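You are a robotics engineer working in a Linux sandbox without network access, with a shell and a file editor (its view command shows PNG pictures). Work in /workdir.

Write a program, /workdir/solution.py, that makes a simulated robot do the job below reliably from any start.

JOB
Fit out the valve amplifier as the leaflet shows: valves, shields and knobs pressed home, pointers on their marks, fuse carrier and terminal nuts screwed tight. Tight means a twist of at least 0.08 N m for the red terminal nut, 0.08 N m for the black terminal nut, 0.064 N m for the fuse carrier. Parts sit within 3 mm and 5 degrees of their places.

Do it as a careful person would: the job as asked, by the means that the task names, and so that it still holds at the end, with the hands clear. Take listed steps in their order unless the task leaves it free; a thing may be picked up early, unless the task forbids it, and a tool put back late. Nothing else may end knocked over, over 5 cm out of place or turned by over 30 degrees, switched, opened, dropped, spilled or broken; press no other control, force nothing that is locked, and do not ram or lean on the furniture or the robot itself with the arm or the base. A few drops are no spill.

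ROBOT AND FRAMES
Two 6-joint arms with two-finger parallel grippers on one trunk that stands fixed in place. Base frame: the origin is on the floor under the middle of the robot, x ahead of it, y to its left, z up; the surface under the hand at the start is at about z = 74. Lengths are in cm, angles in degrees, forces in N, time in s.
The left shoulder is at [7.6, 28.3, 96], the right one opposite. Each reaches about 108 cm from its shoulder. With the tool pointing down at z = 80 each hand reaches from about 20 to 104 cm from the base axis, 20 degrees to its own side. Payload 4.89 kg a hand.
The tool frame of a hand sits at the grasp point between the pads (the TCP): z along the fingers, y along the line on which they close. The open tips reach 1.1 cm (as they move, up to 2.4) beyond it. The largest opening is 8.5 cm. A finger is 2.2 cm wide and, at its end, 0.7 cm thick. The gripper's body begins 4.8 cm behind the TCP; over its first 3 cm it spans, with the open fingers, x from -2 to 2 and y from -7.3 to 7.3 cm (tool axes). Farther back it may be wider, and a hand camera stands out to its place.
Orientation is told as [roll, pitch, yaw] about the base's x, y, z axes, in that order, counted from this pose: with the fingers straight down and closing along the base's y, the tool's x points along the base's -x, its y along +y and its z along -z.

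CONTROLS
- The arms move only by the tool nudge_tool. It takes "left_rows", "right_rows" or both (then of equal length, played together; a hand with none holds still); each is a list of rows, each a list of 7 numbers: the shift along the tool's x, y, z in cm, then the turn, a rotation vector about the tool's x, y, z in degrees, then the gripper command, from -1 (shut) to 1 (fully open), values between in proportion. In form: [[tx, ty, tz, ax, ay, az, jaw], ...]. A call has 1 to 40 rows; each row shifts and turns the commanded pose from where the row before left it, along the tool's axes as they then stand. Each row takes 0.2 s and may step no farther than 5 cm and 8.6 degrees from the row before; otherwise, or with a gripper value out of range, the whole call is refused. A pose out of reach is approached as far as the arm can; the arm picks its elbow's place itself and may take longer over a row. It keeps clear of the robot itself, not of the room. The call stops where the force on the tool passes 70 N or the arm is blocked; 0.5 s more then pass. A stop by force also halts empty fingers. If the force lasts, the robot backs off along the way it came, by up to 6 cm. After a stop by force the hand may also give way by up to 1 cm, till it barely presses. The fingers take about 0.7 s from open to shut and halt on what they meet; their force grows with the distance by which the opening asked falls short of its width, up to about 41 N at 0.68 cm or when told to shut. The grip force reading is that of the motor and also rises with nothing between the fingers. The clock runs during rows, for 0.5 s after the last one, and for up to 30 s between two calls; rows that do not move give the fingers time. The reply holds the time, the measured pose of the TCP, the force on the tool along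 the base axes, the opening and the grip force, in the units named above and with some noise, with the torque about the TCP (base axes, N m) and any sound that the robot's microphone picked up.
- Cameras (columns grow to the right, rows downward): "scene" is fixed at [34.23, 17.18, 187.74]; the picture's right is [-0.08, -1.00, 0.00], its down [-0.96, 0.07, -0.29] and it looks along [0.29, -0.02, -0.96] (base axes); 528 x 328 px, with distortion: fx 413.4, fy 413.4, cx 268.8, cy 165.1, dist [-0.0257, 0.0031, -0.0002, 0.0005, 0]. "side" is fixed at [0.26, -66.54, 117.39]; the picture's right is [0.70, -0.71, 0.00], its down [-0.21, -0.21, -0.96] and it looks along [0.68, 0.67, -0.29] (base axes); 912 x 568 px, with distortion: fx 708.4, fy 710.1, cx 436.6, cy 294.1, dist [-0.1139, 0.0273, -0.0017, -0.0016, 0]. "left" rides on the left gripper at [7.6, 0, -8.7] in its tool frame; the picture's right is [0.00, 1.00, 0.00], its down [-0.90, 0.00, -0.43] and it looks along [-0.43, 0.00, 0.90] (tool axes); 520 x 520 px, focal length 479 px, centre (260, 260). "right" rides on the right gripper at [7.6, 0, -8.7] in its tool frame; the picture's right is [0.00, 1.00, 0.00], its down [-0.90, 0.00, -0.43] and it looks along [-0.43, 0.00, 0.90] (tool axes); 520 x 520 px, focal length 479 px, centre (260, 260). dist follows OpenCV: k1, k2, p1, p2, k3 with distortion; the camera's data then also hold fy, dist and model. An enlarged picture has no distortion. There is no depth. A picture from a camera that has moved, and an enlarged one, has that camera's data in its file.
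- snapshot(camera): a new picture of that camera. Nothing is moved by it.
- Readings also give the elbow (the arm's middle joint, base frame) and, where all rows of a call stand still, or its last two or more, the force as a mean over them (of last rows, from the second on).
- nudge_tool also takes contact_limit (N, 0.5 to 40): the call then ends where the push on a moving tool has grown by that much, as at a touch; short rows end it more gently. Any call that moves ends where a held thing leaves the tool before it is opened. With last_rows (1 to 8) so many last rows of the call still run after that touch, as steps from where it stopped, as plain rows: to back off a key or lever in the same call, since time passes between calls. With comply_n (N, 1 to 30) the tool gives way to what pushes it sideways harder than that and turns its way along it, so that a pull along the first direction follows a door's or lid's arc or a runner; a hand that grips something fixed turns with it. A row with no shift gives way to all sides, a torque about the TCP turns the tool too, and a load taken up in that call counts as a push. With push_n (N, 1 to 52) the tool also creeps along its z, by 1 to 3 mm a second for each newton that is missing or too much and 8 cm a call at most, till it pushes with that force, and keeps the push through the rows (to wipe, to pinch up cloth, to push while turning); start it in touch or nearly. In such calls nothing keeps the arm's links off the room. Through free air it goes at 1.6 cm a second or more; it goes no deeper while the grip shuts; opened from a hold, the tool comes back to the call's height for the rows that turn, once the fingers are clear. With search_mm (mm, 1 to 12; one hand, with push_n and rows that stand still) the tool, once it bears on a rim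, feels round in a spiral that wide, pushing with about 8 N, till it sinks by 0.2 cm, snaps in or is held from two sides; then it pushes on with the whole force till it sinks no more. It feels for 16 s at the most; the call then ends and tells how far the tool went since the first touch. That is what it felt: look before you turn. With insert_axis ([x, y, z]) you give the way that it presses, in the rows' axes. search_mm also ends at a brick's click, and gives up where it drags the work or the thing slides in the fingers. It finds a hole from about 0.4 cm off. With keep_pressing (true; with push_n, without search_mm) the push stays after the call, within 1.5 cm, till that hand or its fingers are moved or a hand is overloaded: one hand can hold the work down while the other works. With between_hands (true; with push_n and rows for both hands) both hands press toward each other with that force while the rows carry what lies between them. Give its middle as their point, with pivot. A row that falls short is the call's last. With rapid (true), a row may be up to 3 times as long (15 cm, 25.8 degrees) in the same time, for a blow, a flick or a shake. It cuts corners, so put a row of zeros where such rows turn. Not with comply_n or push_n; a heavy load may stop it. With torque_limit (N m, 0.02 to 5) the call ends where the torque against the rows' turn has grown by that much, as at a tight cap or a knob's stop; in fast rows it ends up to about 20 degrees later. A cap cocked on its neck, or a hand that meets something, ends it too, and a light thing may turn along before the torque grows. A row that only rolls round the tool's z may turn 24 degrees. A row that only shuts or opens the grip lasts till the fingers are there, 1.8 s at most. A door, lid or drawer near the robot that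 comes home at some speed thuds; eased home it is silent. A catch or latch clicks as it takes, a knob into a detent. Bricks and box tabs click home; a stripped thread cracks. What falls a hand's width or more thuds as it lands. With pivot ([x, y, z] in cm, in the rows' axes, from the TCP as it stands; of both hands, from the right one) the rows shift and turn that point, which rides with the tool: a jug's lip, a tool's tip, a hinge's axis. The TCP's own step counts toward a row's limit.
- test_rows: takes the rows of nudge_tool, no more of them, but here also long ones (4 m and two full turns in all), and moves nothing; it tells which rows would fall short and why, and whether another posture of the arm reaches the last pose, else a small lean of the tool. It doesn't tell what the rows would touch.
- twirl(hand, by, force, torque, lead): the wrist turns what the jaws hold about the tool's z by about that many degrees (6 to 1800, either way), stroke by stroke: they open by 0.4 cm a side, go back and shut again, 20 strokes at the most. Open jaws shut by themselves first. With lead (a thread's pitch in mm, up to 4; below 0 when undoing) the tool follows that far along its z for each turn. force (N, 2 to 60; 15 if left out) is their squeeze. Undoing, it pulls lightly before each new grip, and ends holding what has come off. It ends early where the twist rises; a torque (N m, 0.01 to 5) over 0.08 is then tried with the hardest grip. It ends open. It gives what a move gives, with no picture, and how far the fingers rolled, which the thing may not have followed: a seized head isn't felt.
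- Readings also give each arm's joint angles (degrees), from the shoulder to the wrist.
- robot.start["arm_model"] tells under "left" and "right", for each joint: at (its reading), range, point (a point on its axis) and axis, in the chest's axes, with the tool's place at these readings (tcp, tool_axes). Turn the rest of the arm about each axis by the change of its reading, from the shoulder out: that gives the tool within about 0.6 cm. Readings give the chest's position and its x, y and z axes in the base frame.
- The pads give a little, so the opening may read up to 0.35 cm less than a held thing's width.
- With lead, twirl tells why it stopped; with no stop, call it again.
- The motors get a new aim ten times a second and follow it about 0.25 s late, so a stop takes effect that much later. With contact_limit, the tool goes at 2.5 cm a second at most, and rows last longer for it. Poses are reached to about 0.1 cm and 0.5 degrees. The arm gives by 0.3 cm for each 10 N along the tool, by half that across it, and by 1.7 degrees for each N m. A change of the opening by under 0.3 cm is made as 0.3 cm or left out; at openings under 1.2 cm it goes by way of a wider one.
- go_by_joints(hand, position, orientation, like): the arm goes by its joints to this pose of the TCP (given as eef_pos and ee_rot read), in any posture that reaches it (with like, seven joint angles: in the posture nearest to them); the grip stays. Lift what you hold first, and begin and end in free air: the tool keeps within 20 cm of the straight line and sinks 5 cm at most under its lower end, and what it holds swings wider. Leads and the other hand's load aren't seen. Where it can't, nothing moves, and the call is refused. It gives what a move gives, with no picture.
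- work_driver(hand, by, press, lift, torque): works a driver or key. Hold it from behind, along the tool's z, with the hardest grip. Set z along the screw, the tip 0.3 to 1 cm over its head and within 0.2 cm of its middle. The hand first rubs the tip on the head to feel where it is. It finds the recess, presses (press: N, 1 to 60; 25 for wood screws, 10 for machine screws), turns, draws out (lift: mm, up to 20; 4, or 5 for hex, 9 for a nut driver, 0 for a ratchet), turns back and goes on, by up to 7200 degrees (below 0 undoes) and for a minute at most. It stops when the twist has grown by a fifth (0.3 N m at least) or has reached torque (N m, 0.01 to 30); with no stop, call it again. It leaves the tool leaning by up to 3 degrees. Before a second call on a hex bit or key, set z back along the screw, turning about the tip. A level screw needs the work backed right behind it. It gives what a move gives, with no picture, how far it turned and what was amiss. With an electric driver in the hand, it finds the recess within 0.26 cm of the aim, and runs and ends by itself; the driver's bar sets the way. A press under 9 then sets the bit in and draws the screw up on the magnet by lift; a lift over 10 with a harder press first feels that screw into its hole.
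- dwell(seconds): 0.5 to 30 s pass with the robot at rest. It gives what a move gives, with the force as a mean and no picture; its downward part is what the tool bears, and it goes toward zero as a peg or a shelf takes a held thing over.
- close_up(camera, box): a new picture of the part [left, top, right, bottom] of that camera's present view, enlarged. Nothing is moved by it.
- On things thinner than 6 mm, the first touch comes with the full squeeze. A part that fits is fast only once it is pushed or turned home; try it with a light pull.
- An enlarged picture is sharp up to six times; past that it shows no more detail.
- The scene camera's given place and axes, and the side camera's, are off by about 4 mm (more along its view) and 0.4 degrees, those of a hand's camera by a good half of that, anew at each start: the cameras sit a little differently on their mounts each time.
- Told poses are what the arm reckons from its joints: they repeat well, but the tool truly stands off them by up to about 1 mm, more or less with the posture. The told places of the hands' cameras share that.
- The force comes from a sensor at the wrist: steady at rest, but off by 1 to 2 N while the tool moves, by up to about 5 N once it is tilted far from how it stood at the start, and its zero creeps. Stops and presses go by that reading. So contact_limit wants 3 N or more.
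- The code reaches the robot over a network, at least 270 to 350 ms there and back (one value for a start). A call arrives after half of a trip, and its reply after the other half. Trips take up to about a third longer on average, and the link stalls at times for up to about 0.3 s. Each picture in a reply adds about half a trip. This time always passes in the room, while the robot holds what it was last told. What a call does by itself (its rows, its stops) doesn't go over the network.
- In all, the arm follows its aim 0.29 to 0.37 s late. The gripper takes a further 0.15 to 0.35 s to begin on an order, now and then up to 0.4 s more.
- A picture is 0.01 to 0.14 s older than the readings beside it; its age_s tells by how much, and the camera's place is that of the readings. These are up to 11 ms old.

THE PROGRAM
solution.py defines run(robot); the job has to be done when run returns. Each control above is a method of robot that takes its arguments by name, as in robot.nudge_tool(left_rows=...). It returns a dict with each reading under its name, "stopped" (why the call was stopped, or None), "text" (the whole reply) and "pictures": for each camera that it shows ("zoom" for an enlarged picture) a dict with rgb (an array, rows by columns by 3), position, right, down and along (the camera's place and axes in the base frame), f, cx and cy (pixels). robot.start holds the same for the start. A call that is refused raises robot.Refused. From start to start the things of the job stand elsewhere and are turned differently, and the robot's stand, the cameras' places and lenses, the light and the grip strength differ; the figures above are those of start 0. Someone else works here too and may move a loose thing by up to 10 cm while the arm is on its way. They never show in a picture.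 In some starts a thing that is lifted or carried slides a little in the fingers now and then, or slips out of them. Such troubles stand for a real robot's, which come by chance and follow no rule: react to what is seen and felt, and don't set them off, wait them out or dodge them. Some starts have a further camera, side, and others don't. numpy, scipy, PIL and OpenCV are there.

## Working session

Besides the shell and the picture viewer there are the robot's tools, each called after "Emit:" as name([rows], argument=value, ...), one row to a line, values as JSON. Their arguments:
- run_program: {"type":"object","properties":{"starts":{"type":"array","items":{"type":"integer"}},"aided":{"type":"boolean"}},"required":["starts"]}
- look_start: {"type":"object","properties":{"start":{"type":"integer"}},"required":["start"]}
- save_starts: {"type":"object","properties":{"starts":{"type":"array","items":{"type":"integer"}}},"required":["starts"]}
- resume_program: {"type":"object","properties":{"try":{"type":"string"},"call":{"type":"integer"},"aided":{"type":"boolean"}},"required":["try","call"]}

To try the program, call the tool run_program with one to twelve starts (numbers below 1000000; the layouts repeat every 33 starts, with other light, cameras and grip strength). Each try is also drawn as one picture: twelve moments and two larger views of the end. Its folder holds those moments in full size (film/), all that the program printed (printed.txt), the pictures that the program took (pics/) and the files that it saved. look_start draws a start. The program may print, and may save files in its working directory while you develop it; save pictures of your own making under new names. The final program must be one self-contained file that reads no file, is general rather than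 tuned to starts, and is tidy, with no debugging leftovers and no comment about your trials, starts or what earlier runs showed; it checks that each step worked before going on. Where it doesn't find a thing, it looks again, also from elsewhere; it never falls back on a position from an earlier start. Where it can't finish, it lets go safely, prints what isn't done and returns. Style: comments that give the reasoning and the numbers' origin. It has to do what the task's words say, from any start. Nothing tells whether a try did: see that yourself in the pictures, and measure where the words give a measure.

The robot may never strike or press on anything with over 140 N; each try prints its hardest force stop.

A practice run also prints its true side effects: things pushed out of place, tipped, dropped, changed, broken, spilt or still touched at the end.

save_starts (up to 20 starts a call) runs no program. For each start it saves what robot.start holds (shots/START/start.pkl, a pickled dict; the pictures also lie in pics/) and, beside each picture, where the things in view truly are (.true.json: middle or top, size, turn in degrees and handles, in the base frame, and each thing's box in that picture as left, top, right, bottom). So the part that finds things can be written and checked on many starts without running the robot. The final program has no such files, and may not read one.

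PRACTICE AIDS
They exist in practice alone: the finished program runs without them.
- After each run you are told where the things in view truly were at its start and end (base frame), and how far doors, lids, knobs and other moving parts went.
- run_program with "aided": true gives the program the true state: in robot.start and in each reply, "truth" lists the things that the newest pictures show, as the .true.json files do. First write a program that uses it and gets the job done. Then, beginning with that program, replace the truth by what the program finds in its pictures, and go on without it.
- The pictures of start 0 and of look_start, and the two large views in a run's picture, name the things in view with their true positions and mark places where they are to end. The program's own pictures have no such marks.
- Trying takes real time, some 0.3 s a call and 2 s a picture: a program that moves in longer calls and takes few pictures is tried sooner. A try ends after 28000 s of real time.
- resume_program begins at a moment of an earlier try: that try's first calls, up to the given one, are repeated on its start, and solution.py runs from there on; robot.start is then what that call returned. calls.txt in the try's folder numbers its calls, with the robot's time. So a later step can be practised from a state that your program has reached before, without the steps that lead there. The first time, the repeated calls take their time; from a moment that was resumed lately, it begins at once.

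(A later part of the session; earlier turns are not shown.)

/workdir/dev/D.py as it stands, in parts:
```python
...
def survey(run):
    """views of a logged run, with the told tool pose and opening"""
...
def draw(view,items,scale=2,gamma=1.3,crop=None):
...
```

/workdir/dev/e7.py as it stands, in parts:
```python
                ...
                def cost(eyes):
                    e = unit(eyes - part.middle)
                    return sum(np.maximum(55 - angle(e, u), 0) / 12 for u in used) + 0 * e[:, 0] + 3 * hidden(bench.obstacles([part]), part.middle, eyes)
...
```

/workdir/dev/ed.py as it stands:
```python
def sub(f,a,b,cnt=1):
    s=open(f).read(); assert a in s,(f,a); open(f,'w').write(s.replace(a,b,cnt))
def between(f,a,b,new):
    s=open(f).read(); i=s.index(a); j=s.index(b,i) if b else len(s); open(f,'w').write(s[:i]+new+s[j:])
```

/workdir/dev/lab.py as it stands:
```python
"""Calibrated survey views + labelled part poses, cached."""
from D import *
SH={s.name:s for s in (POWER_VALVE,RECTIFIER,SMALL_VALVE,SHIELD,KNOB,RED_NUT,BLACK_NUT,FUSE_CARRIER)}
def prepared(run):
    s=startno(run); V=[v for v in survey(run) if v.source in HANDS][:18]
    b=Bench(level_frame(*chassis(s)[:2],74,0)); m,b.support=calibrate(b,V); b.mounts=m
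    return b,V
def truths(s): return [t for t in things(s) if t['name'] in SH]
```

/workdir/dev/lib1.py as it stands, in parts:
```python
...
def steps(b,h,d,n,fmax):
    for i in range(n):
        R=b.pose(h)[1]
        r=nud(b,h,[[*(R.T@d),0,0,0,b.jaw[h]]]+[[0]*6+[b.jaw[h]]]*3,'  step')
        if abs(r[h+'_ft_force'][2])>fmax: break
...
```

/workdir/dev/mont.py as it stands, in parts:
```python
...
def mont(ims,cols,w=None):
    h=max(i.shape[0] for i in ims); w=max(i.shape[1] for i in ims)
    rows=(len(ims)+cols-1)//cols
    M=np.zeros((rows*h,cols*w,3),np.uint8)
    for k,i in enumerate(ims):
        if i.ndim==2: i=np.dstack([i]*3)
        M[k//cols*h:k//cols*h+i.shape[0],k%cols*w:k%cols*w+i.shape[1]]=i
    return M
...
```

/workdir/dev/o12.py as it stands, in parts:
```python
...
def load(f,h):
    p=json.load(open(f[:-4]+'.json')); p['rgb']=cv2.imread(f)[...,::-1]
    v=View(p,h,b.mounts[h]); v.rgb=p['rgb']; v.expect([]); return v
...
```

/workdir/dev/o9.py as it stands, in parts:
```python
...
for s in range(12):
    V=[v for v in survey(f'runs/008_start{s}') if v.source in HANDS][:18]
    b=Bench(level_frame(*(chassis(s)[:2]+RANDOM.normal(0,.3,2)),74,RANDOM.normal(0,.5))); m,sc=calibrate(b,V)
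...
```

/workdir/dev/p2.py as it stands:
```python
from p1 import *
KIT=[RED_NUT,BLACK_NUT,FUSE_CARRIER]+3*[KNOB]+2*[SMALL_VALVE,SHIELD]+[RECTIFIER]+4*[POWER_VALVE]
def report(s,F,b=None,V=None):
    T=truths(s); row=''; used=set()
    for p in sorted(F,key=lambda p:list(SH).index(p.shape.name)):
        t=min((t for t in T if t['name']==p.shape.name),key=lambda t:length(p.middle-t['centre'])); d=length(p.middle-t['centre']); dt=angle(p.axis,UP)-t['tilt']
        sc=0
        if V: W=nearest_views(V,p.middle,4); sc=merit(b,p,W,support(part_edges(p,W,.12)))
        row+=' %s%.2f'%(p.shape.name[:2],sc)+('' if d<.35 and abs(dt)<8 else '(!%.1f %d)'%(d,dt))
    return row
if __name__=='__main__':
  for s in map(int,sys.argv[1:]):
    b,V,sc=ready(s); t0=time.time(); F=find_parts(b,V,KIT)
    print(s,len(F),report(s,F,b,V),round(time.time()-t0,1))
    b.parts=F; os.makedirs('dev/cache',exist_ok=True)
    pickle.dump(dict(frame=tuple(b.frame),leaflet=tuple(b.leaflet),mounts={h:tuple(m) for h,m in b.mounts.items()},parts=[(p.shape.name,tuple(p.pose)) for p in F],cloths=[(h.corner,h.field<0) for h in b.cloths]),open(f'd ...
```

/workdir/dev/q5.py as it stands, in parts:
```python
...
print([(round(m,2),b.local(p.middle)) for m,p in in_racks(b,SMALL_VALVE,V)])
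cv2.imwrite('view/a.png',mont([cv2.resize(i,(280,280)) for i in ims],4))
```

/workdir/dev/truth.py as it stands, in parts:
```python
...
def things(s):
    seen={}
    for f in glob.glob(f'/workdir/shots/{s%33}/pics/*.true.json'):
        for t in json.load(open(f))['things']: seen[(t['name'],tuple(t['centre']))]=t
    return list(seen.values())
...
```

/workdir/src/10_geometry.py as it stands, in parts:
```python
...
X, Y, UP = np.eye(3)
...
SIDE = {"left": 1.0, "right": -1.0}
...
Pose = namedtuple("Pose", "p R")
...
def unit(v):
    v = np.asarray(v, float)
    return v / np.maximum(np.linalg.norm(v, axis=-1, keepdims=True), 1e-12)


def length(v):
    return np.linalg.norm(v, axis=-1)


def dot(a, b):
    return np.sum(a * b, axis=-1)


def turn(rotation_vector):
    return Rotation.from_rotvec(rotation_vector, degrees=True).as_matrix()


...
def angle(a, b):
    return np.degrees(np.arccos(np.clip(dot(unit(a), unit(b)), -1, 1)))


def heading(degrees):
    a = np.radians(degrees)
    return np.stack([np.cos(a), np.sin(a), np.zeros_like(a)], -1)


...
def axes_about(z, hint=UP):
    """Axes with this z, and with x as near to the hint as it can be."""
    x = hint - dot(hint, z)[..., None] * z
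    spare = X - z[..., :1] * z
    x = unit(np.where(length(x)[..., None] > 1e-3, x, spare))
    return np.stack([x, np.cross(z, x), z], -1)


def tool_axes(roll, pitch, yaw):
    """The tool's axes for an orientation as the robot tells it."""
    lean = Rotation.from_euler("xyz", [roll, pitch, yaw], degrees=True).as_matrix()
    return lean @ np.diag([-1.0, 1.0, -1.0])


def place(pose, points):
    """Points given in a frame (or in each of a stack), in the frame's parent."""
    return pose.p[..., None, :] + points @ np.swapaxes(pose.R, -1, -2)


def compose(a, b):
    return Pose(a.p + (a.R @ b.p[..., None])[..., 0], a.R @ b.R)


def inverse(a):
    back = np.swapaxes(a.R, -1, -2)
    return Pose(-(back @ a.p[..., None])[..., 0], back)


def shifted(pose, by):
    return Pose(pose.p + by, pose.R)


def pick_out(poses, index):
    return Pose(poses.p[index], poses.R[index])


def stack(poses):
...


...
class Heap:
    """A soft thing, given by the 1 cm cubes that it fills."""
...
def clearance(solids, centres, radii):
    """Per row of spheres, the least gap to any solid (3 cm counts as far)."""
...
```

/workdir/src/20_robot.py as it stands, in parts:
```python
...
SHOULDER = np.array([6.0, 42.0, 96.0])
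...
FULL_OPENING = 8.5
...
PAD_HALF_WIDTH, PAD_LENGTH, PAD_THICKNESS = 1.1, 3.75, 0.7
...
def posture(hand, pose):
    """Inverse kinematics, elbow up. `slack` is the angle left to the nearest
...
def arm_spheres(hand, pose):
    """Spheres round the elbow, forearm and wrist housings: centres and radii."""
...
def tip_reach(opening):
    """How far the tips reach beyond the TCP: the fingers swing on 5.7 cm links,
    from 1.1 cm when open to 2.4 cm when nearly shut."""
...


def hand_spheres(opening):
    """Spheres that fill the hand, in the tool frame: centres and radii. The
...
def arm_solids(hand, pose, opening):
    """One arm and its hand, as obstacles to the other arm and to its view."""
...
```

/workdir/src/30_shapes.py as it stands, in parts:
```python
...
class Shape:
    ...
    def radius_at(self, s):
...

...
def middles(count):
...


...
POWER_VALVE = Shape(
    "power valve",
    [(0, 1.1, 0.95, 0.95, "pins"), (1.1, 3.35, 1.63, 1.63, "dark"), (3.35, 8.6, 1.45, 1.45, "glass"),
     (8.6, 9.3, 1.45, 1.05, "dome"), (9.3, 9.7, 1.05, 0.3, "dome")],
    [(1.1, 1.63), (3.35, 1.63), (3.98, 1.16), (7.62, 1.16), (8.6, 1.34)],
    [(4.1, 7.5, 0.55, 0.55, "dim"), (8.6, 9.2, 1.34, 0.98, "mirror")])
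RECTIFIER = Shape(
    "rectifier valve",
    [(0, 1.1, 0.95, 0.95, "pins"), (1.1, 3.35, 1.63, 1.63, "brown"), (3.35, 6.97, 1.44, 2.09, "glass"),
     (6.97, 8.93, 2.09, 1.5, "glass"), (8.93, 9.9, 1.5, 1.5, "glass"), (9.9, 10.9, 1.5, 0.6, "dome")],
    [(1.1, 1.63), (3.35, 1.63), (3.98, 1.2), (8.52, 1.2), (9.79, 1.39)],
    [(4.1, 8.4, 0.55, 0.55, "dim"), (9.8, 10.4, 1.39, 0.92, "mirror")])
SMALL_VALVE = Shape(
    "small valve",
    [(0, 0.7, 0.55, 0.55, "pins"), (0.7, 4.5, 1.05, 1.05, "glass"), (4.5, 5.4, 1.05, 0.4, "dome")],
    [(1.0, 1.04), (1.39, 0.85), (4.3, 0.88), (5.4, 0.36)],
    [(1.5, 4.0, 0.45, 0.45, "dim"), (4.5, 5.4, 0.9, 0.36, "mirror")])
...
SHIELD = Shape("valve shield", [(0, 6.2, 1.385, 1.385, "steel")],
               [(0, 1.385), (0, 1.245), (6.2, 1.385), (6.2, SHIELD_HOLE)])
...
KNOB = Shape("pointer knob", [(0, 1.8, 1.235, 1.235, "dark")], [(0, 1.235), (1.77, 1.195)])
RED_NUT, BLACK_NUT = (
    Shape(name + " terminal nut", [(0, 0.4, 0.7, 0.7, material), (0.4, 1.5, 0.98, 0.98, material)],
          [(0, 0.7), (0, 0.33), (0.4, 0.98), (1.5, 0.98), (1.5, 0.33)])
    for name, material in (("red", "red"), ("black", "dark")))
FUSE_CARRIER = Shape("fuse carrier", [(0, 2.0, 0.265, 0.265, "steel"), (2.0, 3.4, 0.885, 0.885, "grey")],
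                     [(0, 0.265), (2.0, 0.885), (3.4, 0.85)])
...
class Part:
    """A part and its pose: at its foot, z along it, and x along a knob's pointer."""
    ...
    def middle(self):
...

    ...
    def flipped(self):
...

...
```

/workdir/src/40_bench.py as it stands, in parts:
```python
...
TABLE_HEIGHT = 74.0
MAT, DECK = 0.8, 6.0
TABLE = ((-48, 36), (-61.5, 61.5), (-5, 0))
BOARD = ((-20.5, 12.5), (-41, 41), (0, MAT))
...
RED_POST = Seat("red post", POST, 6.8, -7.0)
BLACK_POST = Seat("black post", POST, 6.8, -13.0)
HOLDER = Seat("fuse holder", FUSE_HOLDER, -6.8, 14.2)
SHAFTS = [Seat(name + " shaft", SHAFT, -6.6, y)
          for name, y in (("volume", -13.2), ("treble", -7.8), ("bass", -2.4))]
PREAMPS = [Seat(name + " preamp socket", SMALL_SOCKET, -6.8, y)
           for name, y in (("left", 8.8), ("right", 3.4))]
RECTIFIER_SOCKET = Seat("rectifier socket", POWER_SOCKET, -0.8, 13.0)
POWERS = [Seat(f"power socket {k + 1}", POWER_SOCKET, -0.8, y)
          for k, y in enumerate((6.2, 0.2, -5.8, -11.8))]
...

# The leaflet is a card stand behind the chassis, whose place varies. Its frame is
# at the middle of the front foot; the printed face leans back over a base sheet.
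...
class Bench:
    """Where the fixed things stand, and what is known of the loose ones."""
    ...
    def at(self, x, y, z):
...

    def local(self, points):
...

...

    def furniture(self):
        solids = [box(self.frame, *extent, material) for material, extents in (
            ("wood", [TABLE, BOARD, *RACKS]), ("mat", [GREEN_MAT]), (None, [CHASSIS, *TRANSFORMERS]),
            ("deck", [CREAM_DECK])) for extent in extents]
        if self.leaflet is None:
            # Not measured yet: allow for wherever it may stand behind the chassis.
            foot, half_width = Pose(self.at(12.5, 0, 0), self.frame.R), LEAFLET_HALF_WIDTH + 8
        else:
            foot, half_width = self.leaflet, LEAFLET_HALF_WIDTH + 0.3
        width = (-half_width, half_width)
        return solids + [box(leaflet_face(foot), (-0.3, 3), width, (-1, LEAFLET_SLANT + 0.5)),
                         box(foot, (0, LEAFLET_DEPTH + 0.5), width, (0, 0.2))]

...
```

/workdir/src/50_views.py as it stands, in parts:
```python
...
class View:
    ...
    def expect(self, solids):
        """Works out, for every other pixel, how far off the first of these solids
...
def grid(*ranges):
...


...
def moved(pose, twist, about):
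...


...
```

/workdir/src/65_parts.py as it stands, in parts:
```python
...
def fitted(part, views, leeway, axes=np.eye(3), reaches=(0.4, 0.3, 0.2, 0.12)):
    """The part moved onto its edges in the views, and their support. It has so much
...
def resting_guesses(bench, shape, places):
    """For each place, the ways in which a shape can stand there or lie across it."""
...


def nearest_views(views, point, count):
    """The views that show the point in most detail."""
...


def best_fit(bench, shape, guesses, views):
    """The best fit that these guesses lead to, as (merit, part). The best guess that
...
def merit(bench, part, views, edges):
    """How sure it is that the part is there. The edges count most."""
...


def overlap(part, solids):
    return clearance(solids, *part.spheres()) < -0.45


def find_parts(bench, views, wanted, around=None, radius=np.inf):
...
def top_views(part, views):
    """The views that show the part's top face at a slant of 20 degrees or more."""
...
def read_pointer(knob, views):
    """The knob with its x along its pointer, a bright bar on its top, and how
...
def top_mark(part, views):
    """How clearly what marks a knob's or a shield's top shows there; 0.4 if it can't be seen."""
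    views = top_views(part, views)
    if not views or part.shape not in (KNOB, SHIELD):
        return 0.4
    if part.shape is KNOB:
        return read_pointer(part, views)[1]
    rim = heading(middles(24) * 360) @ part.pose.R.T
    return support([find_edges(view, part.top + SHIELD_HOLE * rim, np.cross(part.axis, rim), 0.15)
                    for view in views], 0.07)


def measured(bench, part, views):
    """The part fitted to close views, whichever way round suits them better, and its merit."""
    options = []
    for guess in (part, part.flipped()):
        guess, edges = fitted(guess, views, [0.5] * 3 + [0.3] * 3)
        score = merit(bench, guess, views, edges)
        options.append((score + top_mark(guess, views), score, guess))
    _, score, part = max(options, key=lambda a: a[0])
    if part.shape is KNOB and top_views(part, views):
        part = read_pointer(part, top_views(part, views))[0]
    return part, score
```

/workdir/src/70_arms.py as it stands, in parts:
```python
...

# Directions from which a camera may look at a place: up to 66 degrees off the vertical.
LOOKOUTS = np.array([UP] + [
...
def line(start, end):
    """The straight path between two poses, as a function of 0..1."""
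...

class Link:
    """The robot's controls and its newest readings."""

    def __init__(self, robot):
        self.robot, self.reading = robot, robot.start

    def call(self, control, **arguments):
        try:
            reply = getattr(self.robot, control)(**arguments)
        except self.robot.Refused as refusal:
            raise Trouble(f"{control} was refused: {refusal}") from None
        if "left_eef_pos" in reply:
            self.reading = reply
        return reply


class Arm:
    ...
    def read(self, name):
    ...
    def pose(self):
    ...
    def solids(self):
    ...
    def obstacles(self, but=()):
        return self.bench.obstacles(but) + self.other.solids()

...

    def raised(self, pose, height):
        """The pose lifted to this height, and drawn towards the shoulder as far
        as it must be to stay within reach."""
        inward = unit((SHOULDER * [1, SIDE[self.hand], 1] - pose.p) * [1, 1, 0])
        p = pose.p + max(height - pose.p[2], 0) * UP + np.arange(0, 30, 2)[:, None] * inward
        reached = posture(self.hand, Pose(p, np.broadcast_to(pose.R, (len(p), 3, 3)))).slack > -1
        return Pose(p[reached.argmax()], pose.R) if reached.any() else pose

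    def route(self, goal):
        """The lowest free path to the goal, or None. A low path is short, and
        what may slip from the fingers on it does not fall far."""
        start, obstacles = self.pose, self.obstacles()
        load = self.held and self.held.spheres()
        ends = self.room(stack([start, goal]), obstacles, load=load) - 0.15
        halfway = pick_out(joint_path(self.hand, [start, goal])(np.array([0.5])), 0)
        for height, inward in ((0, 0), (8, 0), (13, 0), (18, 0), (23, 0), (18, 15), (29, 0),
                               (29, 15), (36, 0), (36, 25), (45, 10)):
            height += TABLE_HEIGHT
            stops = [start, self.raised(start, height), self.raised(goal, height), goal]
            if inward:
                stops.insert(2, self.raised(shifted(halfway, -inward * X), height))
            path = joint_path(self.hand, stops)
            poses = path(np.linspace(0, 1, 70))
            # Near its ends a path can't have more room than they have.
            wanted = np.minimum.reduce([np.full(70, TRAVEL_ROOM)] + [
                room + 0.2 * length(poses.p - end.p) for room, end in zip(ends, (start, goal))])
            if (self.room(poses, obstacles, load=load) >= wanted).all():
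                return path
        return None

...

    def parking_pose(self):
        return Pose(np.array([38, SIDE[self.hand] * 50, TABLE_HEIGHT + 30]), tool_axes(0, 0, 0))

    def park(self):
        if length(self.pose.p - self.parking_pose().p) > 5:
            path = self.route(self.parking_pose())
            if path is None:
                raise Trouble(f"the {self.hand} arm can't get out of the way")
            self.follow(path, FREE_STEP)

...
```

```bash
cd /workdir; python - <<'E'
import sys; sys.path.insert(0,'dev')
from ed import *
f='src/65_parts.py'
sub(f,'''def overlap(part, solids):
    return clearance(solids, *part.spheres()) < -0.45
''','''def overlap(part, solids):
    core = np.linspace(part.pose.p, part.top, 12)[1:-1]
    return min(clearance(solids, *part.spheres()), clearance(solids, core, 0.25)) < -0.45
''')
between(f,'def measured(',None,'''def measured(bench, part, views):
    """The part as close views show it, and its merit. From afar a stubby part may
    have been taken to lie any way round, and a shield's ends look alike."""
    options = [fitted(part, views, [0.5] * 3 + [0.3] * 3)[0]]
    if not part.shape.large:
        guesses = resting_guesses(bench, part.shape, part.middle[None])[0]
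        options.append(best_fit(bench, part.shape, guesses, views)[1])
    rated = []
    for guess in options + [a.flipped() for a in options]:
        guess, edges = fitted(guess, views, [0.3] * 3 + [0.2] * 3, reaches=(0.3, 0.2, 0.12))
        score = merit(bench, guess, views, edges)
        rated.append((score + 0.5 * top_mark(guess, views), score, guess))
    _, score, part = max(rated, key=lambda a: a[0])
    if angle(part.axis, UP) < 4:
        # It stands on its foot, so it is as upright as the bench is level.
        part = replace(part, pose=moved(part.pose, np.append([0, 0, 0], np.cross(part.axis, UP)), part.middle))
    if part.shape is KNOB and top_views(part, views):
        part = read_pointer(part, top_views(part, views))[0]
    return part, score
''')
sub(f,"0.4 if it can't be seen","a half if it can't be seen")
sub(f,"        return 0.4\n","        return 0.5\n")
f='src/40_bench.py'
sub(f,'''# The leaflet is a card stand''','''# The leaflet's steps. For each kind of part: the heights of its foot over the deck
# where it first meets its seat and where it is home, and for a threaded one the twist
# to give it, which is half as much again as the job asks for.
Step = namedtuple("Step", "shape seats rim home torque", defaults=[None])
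STEPS = [Step(RED_NUT, [RED_POST], 2.2, 0.8, 0.12),
         Step(BLACK_NUT, [BLACK_POST], 2.2, 0.8, 0.12),
         Step(FUSE_CARRIER, [HOLDER], 2.2, 0.2, 0.096),
         Step(KNOB, SHAFTS, 1.6, 0.3),
         Step(SMALL_VALVE, PREAMPS, 0.9, 0.2),
         Step(SHIELD, PREAMPS, 5.6, 0.05),
         Step(RECTIFIER, [RECTIFIER_SOCKET], 1.2, 0.1),
         Step(POWER_VALVE, POWERS, 1.2, 0.1)]
KIT = [step.shape for step in STEPS for _ in step.seats]

# The leaflet is a card stand''')
sub(f,'''    def furniture(self):''','''    def home(self, step, seat):
        """The pose of a part that is home. A knob's mark is straight behind its shaft."""
        return Pose(self.at(seat.x, seat.y, DECK + step.home), self.frame.R)

    def loose(self):
        return [part for part in self.parts if part.seat is None]

    def furniture(self):''')
f='src/70_arms.py'
sub(f,'np.arange(0, 30, 2)[:, None] * inward','np.arange(0, 30, 0.5)[:, None] * inward')
sub(f,'return self.bench.obstacles(but) + self.other.solids()','return self.bench.obstacles(but) + self.bench.cloths + self.other.solids()')
between(f,'    def parking_pose(self):','    def park(self):','')
sub(f,'''        if length(self.pose.p - self.parking_pose().p) > 5:
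            path = self.route(self.parking_pose())''','''        if length(self.pose.p - PARKED[self.hand].p) > 5:
            path = self.route(PARKED[self.hand])''')
sub(f,'''# Directions from which''','''# Where an idle hand waits: off the table's front corner, out of the other one's way.
PARKED = {hand: Pose(np.array([33, SIDE[hand] * 58, TABLE_HEIGHT + 30]), tool_axes(0, 0, 0)) for hand in HANDS}

# Directions from which''')
between(f,'    def raised(self, pose, height):','    def route(','')
s=open(f).read().replace('self.raised(','raised(self.hand, ')
s=s.replace('class Link:','''def raised(hand, pose, height):
    """The pose lifted to this height, and drawn towards the shoulder as far as it
    must be to stay within reach."""
    inward = unit((SHOULDER * [1, SIDE[hand], 1] - pose.p) * [1, 1, 0])
    p = pose.p + max(height - pose.p[2], 0) * UP + np.arange(0, 30, 0.5)[:, None] * inward
    reached = posture(hand, Pose(p, np.broadcast_to(pose.R, (len(p), 3, 3)))).slack > -1
    return Pose(p[reached.argmax()], pose.R) if reached.any() else pose


class Link:''')
open(f,'w').write(s)
E
cat > src/75_plans.py <<'E'
# ----------------------------------------------------------------------------
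# Choosing how to take a part from one place to another
# ----------------------------------------------------------------------------

# A part is always held across its diameter, so its axis lies in the pads' plane. The
# slant is the angle from the tool's z to the part's foot, towards the camera. With a
# slant of 45 degrees a lying part is picked up and stood upright with the hand
# leaning equally far, and the camera sees its foot.
Grips = namedtuple("Grips", "held width slant cost")
Plan = namedtuple("Plan", "cost hand pick put opening width slant seat", defaults=[None])

ROLLS = turn(np.arange(0, 360, 15)[:, None] * UP)
# Room between each pad and the part as the hand comes down: ample, and the least.
FINGER_ROOMS = (0.55, 0.3)
# The hand comes down on a part, and leaves it, from this far straight above.
APPROACH = 5.0


@lru_cache
def grips_of(shape):
    """The ways to hold a shape. A grip is the better, the longer the line on which
    the pads touch it, even if they are 1.5 mm off their aim."""
    s = np.arange(0.025, shape.length, 0.05)
    radii = np.array([shape.radius_at(a) for a in s])
    heights = np.arange(shape.length - 0.25, 0.5, -0.7 if shape.large else -0.3)
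    depths = (0.8, 1.3, 1.9) if shape.large else (0.05, 0.3, 0.6, 1.0)
    found = []
    for slant, height, depth in itertools.product(range(-90, 181, 15), heights, depths):
        R = turn((180 + slant) * Y)
        across, inward = np.abs((s - height) * R[0, 2]), depth - (s - height) * R[2, 2]
        # How far inside the pad's outline each point of the axis lies.
        inside = np.minimum.reduce([PAD_HALF_WIDTH - across, inward, PAD_LENGTH - inward])
        radius = radii[inside > -0.1].max()
        contact = 0.05 * np.sum((inside > 0.15) & (radii > radius - 0.03))
        if contact < 0.3 or radius < 0.6 * shape.radius or radius == shape.sections[0].r0 < shape.radius:
            continue
        held = Pose((tip_reach(2 * radius) - depth) * UP - height * R[:, 2], R)
        if clearance(Part(shape, held).solids(), *hand_spheres(2 * radius + 0.5)) > 0.2:
            found.append((held, 2 * radius, slant, 1.2 * max(1 - contact / min(2.6, 0.75 * shape.length), 0)))
    held, *rest = zip(*found)
    return Grips(stack(held), *map(np.array, rest))


@lru_cache
def padded_hand(width, opening):
    """The hand's spheres with the fingers open, but reaching as far as when they shut
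    on this width. They are enlarged by a margin that grows from nothing at the tips."""
    centres, radii = hand_spheres(opening)
    centres = centres + (tip_reach(width) - tip_reach(opening)) * UP
    return centres, radii + 0.8 * np.clip((tip_reach(width) - centres[:, 2] - 2) / 8, 0, 1)


class Planner:
    def __init__(self, bench):
        self.bench = bench
        self.failed = []  # picks that did not work, as poses of the tool

    def obstacles(self, hand, but):
        other = HANDS[1 - HANDS.index(hand)]
        return self.bench.obstacles(but) + arm_solids(other, PARKED[other], FULL_OPENING)

    def rate(self, hand, tools, widths, room, obstacles):
        """The cost of each of these poses of the tool; infinite where it can't be."""
        slack = posture(hand, tools).slack
        lean = angle(tools.R[..., 2], -UP)
        costs = 0.6 * (lean / 60) ** 2 + np.clip(6 - slack, 0, 6) / 12
        tips = tools.p[..., 2] + tip_reach(widths) * tools.R[..., 2, 2]
        lowest = tips - PAD_HALF_WIDTH * np.abs(tools.R[..., 2, 0]) - widths / 2 * np.abs(tools.R[..., 2, 1])
        costs[(slack < -1) | (lean > 80) | (lowest < self.bench.frame.p[2])] = np.inf
        for width in np.unique(widths):
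            these = (widths == width) & np.isfinite(costs)
            if these.any():
                poses = pick_out(tools, these)
                centres, radii = padded_hand(width, width + 2 * room)
                arm_centres, arm_radii = arm_spheres(hand, poses)
                spheres = np.concatenate([place(poses, centres), arm_centres], -2), np.append(radii, arm_radii + 1)
                gap = clearance(obstacles, *spheres)
                # A cloth gives way, but it is better left alone.
                into_cloth = np.maximum(0.5 - clearance(self.bench.cloths, *spheres), 0)
                costs[these] += np.where((gap > 0.08) & (into_cloth < 2.5),
                                         2 * np.maximum(0.45 - gap, 0) + 1.2 * into_cloth, np.inf)
        return costs

    def open_above(self, hand, tool, width, room, obstacles):
        """Whether the open hand can come down to this pose."""
        above = raised(hand, tool, tool.p[2] + APPROACH)
        poses = line(tool, above)(np.linspace(0, 1, 6))
        centres, radii = padded_hand(width, width + 2 * room)
        return (length((above.p - tool.p)[:2]) < 1.6
                and clearance(obstacles, place(poses, centres), radii).min() > 0.05)

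    def transfer(self, part, goals, slants=range(-90, 181), keyed=False, but=()):
        """The best plan that brings the part to one of the goals, which are pairs of a
        pose and a cost, or None. Unless it is keyed, it may roll about its axis."""
        grips = grips_of(part.shape)
        chosen = np.isin(grips.slant, slants)
        held, widths = pick_out(grips.held, chosen), grips.width[chosen]
        hold = inverse(Pose(held.p[:, None], held.R[:, None]))
        rolled = axes_about(part.axis) @ ROLLS
        picks = compose(Pose(part.pose.p, rolled), hold)
        own = np.repeat(grips.cost[chosen, None], len(ROLLS), 1)
        for tool in self.failed:
            own += 2 * ((length(picks.p - tool.p) < 1.5) & (dot(picks.R[..., 2], tool.R[:, 2]) > 0.98)
                        & (np.abs(dot(picks.R[..., 1], tool.R[:, 1])) > 0.9))
        if keyed:
            # The pointer stands out from a knob's side, so it should not lie under a pad.
            own += 1.5 * (np.abs(dot(picks.R[..., 1], part.pose.R[:, 0])) > 0.75)
        widths = np.broadcast_to(widths[:, None], own.shape)
        best = Plan(np.inf, *[None] * 6)
        for room, hand in itertools.product(FINGER_ROOMS, HANDS):
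            extra = FINGER_ROOMS[0] - room
            if best.cost < own.min() + 1.5 + extra and extra:
                break
            obstacles = self.obstacles(hand, [part, *but])
            taking = own + extra + self.rate(hand, picks, widths, room, obstacles)
            rows = np.nonzero(taking.min(1) < best.cost)[0]
            for goal, goal_cost in goals if len(rows) else ():
                puts = compose(Pose(goal.p, goal.R @ part.pose.R.T @ rolled), pick_out(hold, rows))
                putting = goal_cost + self.rate(hand, puts, widths[rows], room, obstacles)
                costs = taking[rows][:, :, None] + putting[:, None]
                if keyed:
                    costs[:, ~np.eye(len(ROLLS), dtype=bool)] = np.inf
                costs = costs.reshape(len(rows), -1)
                for k in np.argsort(costs.min(1))[:12]:
                    if costs[k].min() >= best.cost:
                        break
                    i, j = divmod(costs[k].argmin(), len(ROLLS))
                    pick, put, width = pick_out(picks, (rows[k], i)), pick_out(puts, (k, j)), widths[rows[k], 0]
                    if (self.open_above(hand, pick, width, room, obstacles + part.solids())
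                            and self.open_above(hand, put, width, room, obstacles + Part(part.shape, goal).solids())):
                        best = Plan(costs[k].min(), hand, pick, put, width + 2 * room, width,
                                    grips.slant[chosen][rows[k]])
        return best if best.hand else None

    def onto_seat(self, part, step, seat):
        """A plan that takes the part straight to its seat, or None."""
        home = self.bench.home(step, seat)
        if part.shape is FUSE_CARRIER:
            home = shifted(home, THREAD_LENGTH * UP)
        stubby = part.shape.length < 2
        plan = self.transfer(part, [(home, 0)], [0] if stubby else range(61), part.shape is KNOB)
        if plan is None and stubby and step.torque:
            # A post may lie just beyond an upright hand's reach. A nut starts well
            # enough on it with a lean of a few degrees.
            goals = [(Pose(home.p, turn(lean * np.cross(UP, unit((SHOULDER * [1, SIDE[hand], 1] - home.p) * [1, 1, 0]))) @ home.R), lean / 4)
                     for hand in HANDS for lean in (1.5, 3, 4.5, 6)]
            plan = self.transfer(part, goals, [0])
        return plan and plan._replace(seat=seat)

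    def free_place(self, part, but=()):
        """A level place in front of the board that both hands reach with ease, clear of other things."""
        span = part.shape.length / 2 + 2
        xy = grid(np.arange(TABLE[0][0] + span + 3, BOARD[0][0] - span, 1.5), np.arange(-36, 37, 3))
        points = self.bench.at(*xy.T, 0)
        others = [solid for other in self.bench.parts if other is not part for solid in other.solids()]
        crowding = 3 - clearance(others + self.bench.cloths, points[:, None] + UP, span + 3)
        costs = crowding + length(points[:, :2] - (50, 0)) / 20 + length(points - part.middle) / 40
        return points[costs.argmin()]

    def resting_goals(self, part):
        """Poses in which the part can rest at a free place. A stubby one should stand."""
        shape, spot = part.shape, self.free_place(part)
        stubby = shape.length < 2
        goals = [(Pose(spot, np.eye(3)), 0)] if stubby else []
        for axis in heading(middles(8) * 360):
            goals.append((Pose(spot + shape.radius * UP - axis * shape.length / 2, axes_about(axis)), 5 * stubby))
        return goals

    def aside(self, part):
        """A plan that lays the part down where it can be taken in any way, or None."""
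        return self.transfer(part, self.resting_goals(part))

    def in_the_way(self, part):
        """A plan that takes away a loose neighbour that keeps the hand from this part."""
        near = [other for other in self.bench.loose() if other is not part]
        for other in sorted(near, key=lambda a: clearance(a.solids(), *part.spheres()))[:3]:
            if self.transfer(part, self.resting_goals(part), but=[other]) and self.aside(other):
                return other
        return None
E
sed -i 's/^KIT = \[step.shape/THREAD_LENGTH, THREAD_PITCH = 0.65, 1.0  # in cm and in mm\nKIT = [step.shape/' src/40_bench.py
cat > dev/cached.py <<'E'
from lab import *
def cached(s):
    d=pickle.load(open(f'/workdir/dev/cache/{s}.pkl','rb')); b=Bench(Pose(*d['frame'])); b.leaflet=Pose(*d['leaflet'])
    b.parts=[Part(SH[n],Pose(*p)) for n,p in d['parts']]; b.cloths=[Heap(b.frame,c,f) for c,f in d['cloths']]
    b.mounts={h:Pose(*m) for h,m in d['mounts'].items()}
    return b
E
cat > dev/r1.py <<'E'
from cached import *
for sh in SH.values():
    t0=time.time(); g=grips_of(sh); print(sh.name,len(g.cost),np.unique(g.width.round(2)),np.unique(g.slant),round(time.time()-t0,2)) if len(sys.argv)==1 else 0
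def desc(p,part):
    held=compose(inverse(p.pick),part.pose); tipz=tip_reach(p.width)
    return f"{p.hand[0]}{p.slant} c{p.cost:.1f} w{p.width:.1f}/{p.opening-p.width:.1f} s{-dot(held.p-(tipz-1)*UP,held.R[:,2]):.1f}"
for s in map(int,sys.argv[1:]):
    b=cached(s); P=Planner(b); out=[]; t0=time.time()
    for step in STEPS:
        for seat in step.seats:
            loose=[p for p in b.loose() if p.shape is step.shape]
            if not loose: out.append('MISSING'); continue
            part=min(loose,key=lambda p:b.local(p.middle)[1]*np.sign(step.seats[-1].y-step.seats[0].y))
            txt=step.shape.name[:3]
            for k in range(4):
                plan=P.onto_seat(part,step,seat)
                if plan: txt+=' '+desc(plan,part); part.pose=b.home(step,seat); part.seat=seat; break
                who=part; plan=P.aside(part)
                if not plan:
                    who=P.in_the_way(part)
                    if not who: txt+=' STUCK %s'%b.local(part.middle); b.parts.remove(part); break
                    plan=P.aside(who); txt+=' CLEAR '+who.shape.name
                txt+=' ASIDE '+desc(plan,who)
                g=min(P.resting_goals(who),key=lambda g:length(g[0].R[:,2]-(plan.put.R@plan.pick.R.T@who.axis)))[0]; who.pose=g
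            out.append(txt)
    print(s,round(time.time()-t0),' | '.join(out))
E
python dev/r1.py; (python dev/p2.py 7 0 3 > /tmp/a.txt &  python dev/r1.py 0 1 > /tmp/b.txt; wait; cat /tmp/a.txt /tmp/b.txt)
```

```text
power valve 575 [2.9  3.26] [-90 -75 -60 -45 -30 -15   0  15  30  45  60  75  90 105 120 135 150 165 180] 0.22
rectifier valve 192 [3.   3.26 3.3  3.32] [-90 -75 -60 -45 -30 -15   0  15  30  45  60  75  90 105 120 135 150 165 180] 0.15
small valve 1080 [2.1] [-90 -75 -60 -45 -30 -15   0  15  30  45  60  75  90 105 120 135 150 165 180] 0.28
valve shield 433 [2.77] [-90 -75 -60 -45 -30 -15   0  15  30  45  60  75  90 105 120 135 150 165 180] 0.06
pointer knob 282 [2.47] [-90 -75 -60 -45 -30 -15   0  15  30  45  60  75  90 105 120 135 150 165 180] 0.04
red terminal nut 202 [1.96] [-90 -75 -60 -45 -30 -15   0  15  30  45  60  75  90 105 120 135 150 165 180] 0.03
black terminal nut 202 [1.96] [-90 -75 -60 -45 -30 -15   0  15  30  45  60  75  90 105 120 135 150 165 180] 0.04
fuse carrier 501 [1.77] [-90 -75 -60 -45 -30 -15   0  15  30  45  60  75  90 105 120 135 150 165 180] 0.09
7 15  po0.54 po0.47 po0.49 po0.41 re0.51 sm0.52 sm0.45 va0.59 va0.59 po0.69 po0.69 po0.66 re0.80 bl0.75 fu0.52 16.2
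0 15  po0.51 po0.51 po0.48 po0.47 re0.53 sm0.53 sm0.49 va0.59 va0.54 po0.71 po0.68 po0.64 re0.66 bl0.61 fu0.54(!0.4 -13) 11.0
3 15  po0.52 po0.50 po0.49 po0.47 re0.50 sm0.51 sm0.50 va0.59 va0.50 po0.77 po0.67 po0.65 re0.73 bl0.65 fu0.59 12.9
0 4 red l0 c0.4 w2.0/1.1 s1.6 | bla l0 c0.3 w2.0/1.1 s1.4 | fus l60 c2.3 w1.8/0.6 s3.0 | poi r0 c0.1 w2.5/1.1 s1.3 | poi l0 c0.1 w2.5/1.1 s1.3 | poi l0 c0.2 w2.5/1.1 s1.3 | sma l0 c0.0 w2.1/1.1 s2.7 | sma l0 c0.0 w2.1/1.1 s2.8 | val l60 c1.5 w2.8/1.1 s4.7 | val r60 c1.5 w2.8/1.1 s1.9 | rec ASIDE l75 c1.1 w3.0/1.1 s10.7 l45 c1.3 w3.3/1.1 s2.0 | pow ASIDE l-90 c0.3 w2.9/1.1 s6.7 l60 c1.0 w2.9/1.1 s7.5 | pow ASIDE l90 c0.9 w2.9/1.1 s7.4 l60 c1.0 w2.9/1.1 s7.5 | pow r0 c0.0 w2.9/1.1 s6.4 | pow r60 c1.2 w2.9/1.1 s5.4
1 8 red STUCK [-22.1    8.91   0.96] | bla r0 c1.1 w2.0/1.1 s1.6 | fus STUCK [-1.   29.78  1.88] | poi r0 c0.1 w2.5/1.1 s1.4 | poi l0 c0.2 w2.5/1.1 s1.5 | poi l0 c0.0 w2.5/1.1 s1.2 | sma l0 c0.0 w2.1/1.1 s2.7 | sma r0 c0.0 w2.1/1.1 s2.8 | val l60 c1.6 w2.8/1.1 s4.7 | val l60 c1.6 w2.8/1.1 s1.8 | rec ASIDE l105 c1.3 w3.0/1.1 s10.6 l45 c1.0 w3.3/1.1 s2.0 | pow STUCK [ 1.05 25.49  2.34] | pow ASIDE l75 c1.1 w3.3/1.1 s1.8 l60 c1.0 w2.9/1.1 s7.5 | pow r60 c1.2 w2.9/1.1 s5.4 | pow ASIDE r-90 c0.3 w3.3/1.1 s2.4 l30 c1.0 w2.9/1.1 s6.8
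```

```bash
cd /workdir; python - <<'E'
import sys; sys.path.insert(0,'dev')
from ed import *
f='src/75_plans.py'
sub(f,'(radii > radius - 0.03))','(radii > radius - 0.06))')
sub(f,'''            found.append((held, 2 * radius, slant, 1.2 * max(1 - contact / min(2.6, 0.75 * shape.length), 0)))''','''            # Held far from its middle, a long part would swing in the fingers.
            lever = max(abs(s[inside > 0.15].mean() - shape.length / 2) - 1.5, 0)
            found.append((held, round(2 * radius, 2), slant,
                          1.2 * max(1 - contact / min(2.6, 0.75 * shape.length), 0) + 0.2 * lever))''')
E
(python dev/r1.py 0 1 2 3 4 5 > /tmp/a.txt &  python dev/r1.py 6 7 8 9 10 11 > /tmp/b.txt; wait; cat /tmp/a.txt /tmp/b.txt) | sed 's/| poi [lr]0 c0.[0-3] w2.5.1.1 s1..//g; s/| sma [lr]0 c0.0 w2.1.1.1 s2..//g; s/\/1.1//g'
```

```text
0 6 red l0 c0.4 w2.0 s1.6 | bla l0 c0.3 w2.0 s1.4 | fus l60 c2.3 w1.8/0.6 s3.0      | val l60 c1.5 w2.8 s4.7 | val r60 c1.5 w2.8 s1.9 | rec l60 c1.7 w4.2 s6.6 | pow ASIDE l-90 c0.3 w2.9 s5.3 l60 c1.0 w2.9 s6.1 | pow STUCK [ 1.07 24.34  2.43] | pow r0 c0.0 w2.9 s5.5 | pow r60 c1.2 w2.9 s5.4
1 9 red STUCK [-22.1    8.91   0.96] | bla r0 c1.1 w2.0 s1.6 | fus STUCK [-1.   29.78  1.88]      | val l60 c1.6 w2.8 s4.7 | val l60 c1.6 w2.8 s1.8 | rec ASIDE l105 c1.1 w4.2 s6.4 l45 c1.3 w3.3 s2.0 | pow STUCK [ 1.05 25.49  2.34] | pow ASIDE l75 c1.4 w3.3 s1.8 l60 c1.0 w2.9 s6.0 | pow r60 c1.2 w2.9 s5.4 | pow ASIDE r-90 c0.5 w3.3 s2.4 l30 c1.0 w2.9 s5.4
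2 4 red r0 c0.3 w2.0 s1.4 | bla r0 c0.4 w2.0 s1.6 | fus ASIDE l-90 c0.6 w1.8 s2.5 l60 c1.8 w1.8 s2.7      | val l60 c1.6 w2.8 s1.9 | val r60 c1.7 w2.8 s1.9 | rec l0 c1.0 w4.2 s6.0 | pow ASIDE l120 c0.9 w3.3 s2.4 r30 c1.0 w2.9 s5.4 | pow l15 c0.1 w2.9 s5.1 | pow r60 c1.7 w2.9 s7.5 | pow r30 c1.1 w2.9 s5.4
3 8 red l0 c0.3 w2.0 s1.3 | bla l0 c0.3 w2.0 s1.4 | fus STUCK [-2.12 36.96  1.71]      | val l60 c1.0 w2.8 s4.6 | val r60 c1.5 w2.8 s4.7 | rec l60 c1.3 w3.3 s2.4 | pow l60 c1.2 w2.9 s6.1 | pow l0 c0.0 w2.9 s4.8 | pow r60 c1.5 w2.9 s6.8 | pow r60 c1.4 w2.9 s6.1
4 7 red l0 c0.4 w2.0 s1.6 | bla ASIDE r-75 c2.3 w2.0 s1.4 r0 c0.3 w2.0 s1.4 | fus STUCK [-7.13 36.53  1.66]      | val r60 c1.6 w2.8 s4.7 | val r60 c1.6 w2.8 s3.2 | rec l45 c1.3 w3.3 s2.4 | pow l60 c1.5 w2.9 s6.1 | pow l45 c1.9 w3.3 s2.6 | pow r60 c1.2 w2.9 s6.8 | pow r60 c4.1 w2.9 s5.4
5 7 red r0 c0.4 w2.0 s1.3 | bla r0 c0.4 w2.0 s1.6 | fus STUCK [-0.36 33.13  1.73]   | poi ASIDE l-90 c5.7 w2.5 s1.2 ASIDE l-75 c1.4 w2.5 s1.7 l0 c0.2 w2.5 s1.5   | val r60 c1.5 w2.8 s6.0 | val CLEAR power valve ASIDE r-75 c0.4 w2.9 s6.0 ASIDE r90 c0.5 w2.8 s5.3 l60 c1.5 w2.8 s4.6 | rec l0 c1.0 w4.2 s6.0 | pow ASIDE l-90 c0.9 w3.3 s2.5 l60 c1.0 w2.9 s6.1 | pow STUCK [18.22 25.29  1.57] | pow l30 c1.0 w2.9 s5.4 | pow r60 c1.0 w2.9 s5.4
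6 3 red r0 c0.4 w2.0 s1.6 | bla r0 c0.4 w2.0 s1.6 | fus ASIDE l90 c1.6 w1.8/0.6 s3.1 l60 c1.8 w1.8 s2.4      | val l60 c1.4 w2.8 s1.8 | val ASIDE r90 c0.3 w2.8 s3.8 l60 c1.5 w2.8 s3.3 | rec l60 c2.4 w3.0 s10.7 | pow l60 c1.7 w2.9 s6.0 | pow STUCK [19.96 19.88  1.18] | pow ASIDE r105 c1.3 w3.3 s1.7 r60 c1.0 w2.9 s5.3 | pow r60 c0.9 w2.9 s6.7
7 3 red r0 c0.4 w2.0 s1.3 | bla r0 c0.4 w2.0 s1.4 | fus l60 c1.9 w1.8 s2.4      | val l60 c1.5 w2.8 s4.6 | val ASIDE r90 c0.5 w2.8 s5.3 l60 c1.5 w2.8 s1.9 | rec l60 c4.4 w3.3 s3.1 | pow l0 c0.0 w2.9 s4.8 | pow ASIDE l105 c0.3 w2.9 s5.9 r60 c1.0 w2.9 s6.0 | pow ASIDE r-90 c0.8 w3.3 s1.7 r30 c1.0 w2.9 s5.4 | pow ASIDE r60 c2.6 w3.3/0.6 s1.2 r60 c1.0 w2.9 s5.3
8 5 red l0 c0.3 w2.0 s1.3 | bla r0 c0.4 w2.0 s1.6 | fus l60 c2.2 w1.8 s2.4      | val l60 c1.6 w2.8 s4.7 | val r60 c1.6 w2.8 s3.2 | rec ASIDE l-90 c1.1 w4.2 s7.2 l45 c1.3 w3.3 s2.7 | pow l60 c2.0 w2.9 s6.1 | pow l0 c0.0 w2.9 s4.7 | pow ASIDE r90 c0.8 w2.9 s8.1 l60 c1.0 w2.9 s6.0 | pow r45 c0.8 w2.9 s5.4
9 9 red r0 c0.3 w2.0 s1.4 | bla r0 c0.2 w2.0 s1.4 | fus STUCK [-2.39 22.86  1.69]      | val l60 c1.5 w2.8 s1.9 | val r30 c1.5 w2.8 s1.9 | rec l60 c1.3 w3.3 s2.4 | pow l60 c1.7 w2.9 s7.4 | pow l45 c2.2 w3.3 s2.6 | pow ASIDE r75 c1.7 w2.9 s8.8 r60 c1.0 w2.9 s6.0 | pow r60 c1.4 w2.9 s5.4
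10 13 red l0 c0.2 w2.0 s1.4 | bla l0 c0.3 w2.0 s1.4 | fus CLEAR valve shield ASIDE l-90 c0.3 w2.8 s3.9 l60 c2.0 w1.8 s2.4   | poi ASIDE l135 c7.2 w2.5 s-0.0 ASIDE l-75 c1.4 w2.5 s1.7 l0 c0.2 w2.5 s1.5   | val l60 c1.5 w2.8 s4.7 | val STUCK [  0.54 -26.04   2.19] | rec l45 c1.5 w3.3 s3.1 | pow STUCK [ 1.01 27.31  2.35] | pow ASIDE l105 c2.2 w3.3/0.6 s1.0 l60 c1.0 w2.9 s6.1 | pow r30 c1.3 w2.9 s5.4 | pow r60 c0.9 w2.9 s6.8
11 6 red r0 c0.4 w2.0 s1.6 | bla r0 c0.4 w2.0 s1.6 | fus l60 c1.9 w1.8 s2.4   | poi ASIDE l135 c6.9 w2.5 s-0.0 ASIDE r-75 c1.4 w2.5 s1.7 l0 c0.2 w2.5 s1.5   | val ASIDE l-90 c0.3 w2.8 s3.8 l60 c1.5 w2.8 s4.6 | val ASIDE r-90 c0.3 w2.8 s3.8 r60 c1.5 w2.8 s4.7 | rec ASIDE l-90 c1.4 w3.1 s9.9 l45 c1.3 w3.3 s2.7 | pow l45 c2.4 w2.9 s8.9 | pow ASIDE l135 c1.7 w2.9 s7.2 r30 c1.0 w2.9 s5.4 | pow ASIDE r90 c0.8 w2.9 s8.1 r30 c1.0 w2.9 s5.4 | pow r60 c4.4 w3.3 s1.8
```

```bash
cd /workdir; cat > dev/r2.py <<'E'
from cached import *
ims=[]
for a in sys.argv[1:]:
    s,x,y=a.split(','); s=int(s); b=cached(s); c=b.at(float(x),float(y),1.5)
    p=min(b.parts,key=lambda p:length(p.middle-c)); print(s,p.shape.name,b.local(p.middle),p.axis)
    V=[v for v in survey(f'runs/008_start{s}') if v.source in HANDS][:18]
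    for v in V: v.camera=compose(v.told,b.mounts[v.source]); v.expect(b.furniture())
    W=nearest_views(V,p.middle,3); W=sorted(W,key=lambda v:angle(v.camera.p-p.middle,UP))
    for v in (W[0],W[-1]):
        P,T,k=p.shape.edges(p.pose.p,p.axis,v.camera.p); im=cv2.resize(draw(v,[(P[k][::3],(0,255,255))],scale=3,crop=(p.middle,p.shape.length+9)),(300,300),interpolation=cv2.INTER_AREA); cv2.putText(im,a,(3,14),0,.5,(0,255,255)); ims.append(im)
cv2.imwrite('view/a.png',mont(ims,6))
E
python dev/r2.py 0,1,24 1,-1,30 1,1,25 3,-2,37 4,-7,36.5 5,0,33 5,18,25 6,20,20 9,-2,23 10,0.5,-26 10,1,27 7,-4,-29
```

```text
0 power valve [ 1.07 24.34  2.43] [ 0.12 -0.99  0.03]
1 fuse carrier [-1.   29.78  1.88] [-0.25 -0.97  0.06]
1 power valve [ 1.05 25.49  2.34] [0.14 0.99 0.01]
3 fuse carrier [-2.12 36.96  1.71] [-0.87  0.48 -0.01]
4 fuse carrier [-7.13 36.53  1.66] [ 0.95  0.31 -0.02]
5 fuse carrier [-0.36 33.13  1.73] [-0.59  0.81 -0.03]
5 power valve [18.22 25.29  1.57] [-0.59 -0.81 -0.04]
6 power valve [19.96 19.88  1.18] [ 0.77  0.63 -0.08]
9 fuse carrier [-2.39 22.86  1.69] [-0.66 -0.75 -0.01]
10 valve shield [  0.54 -26.04   2.19] [-0.39  0.92  0.02]
10 power valve [ 1.01 27.31  2.35] [-0.09  1.   -0.02]
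7 power valve [ -3.63 -29.27   2.35] [-1.    0.08 -0.03]
```

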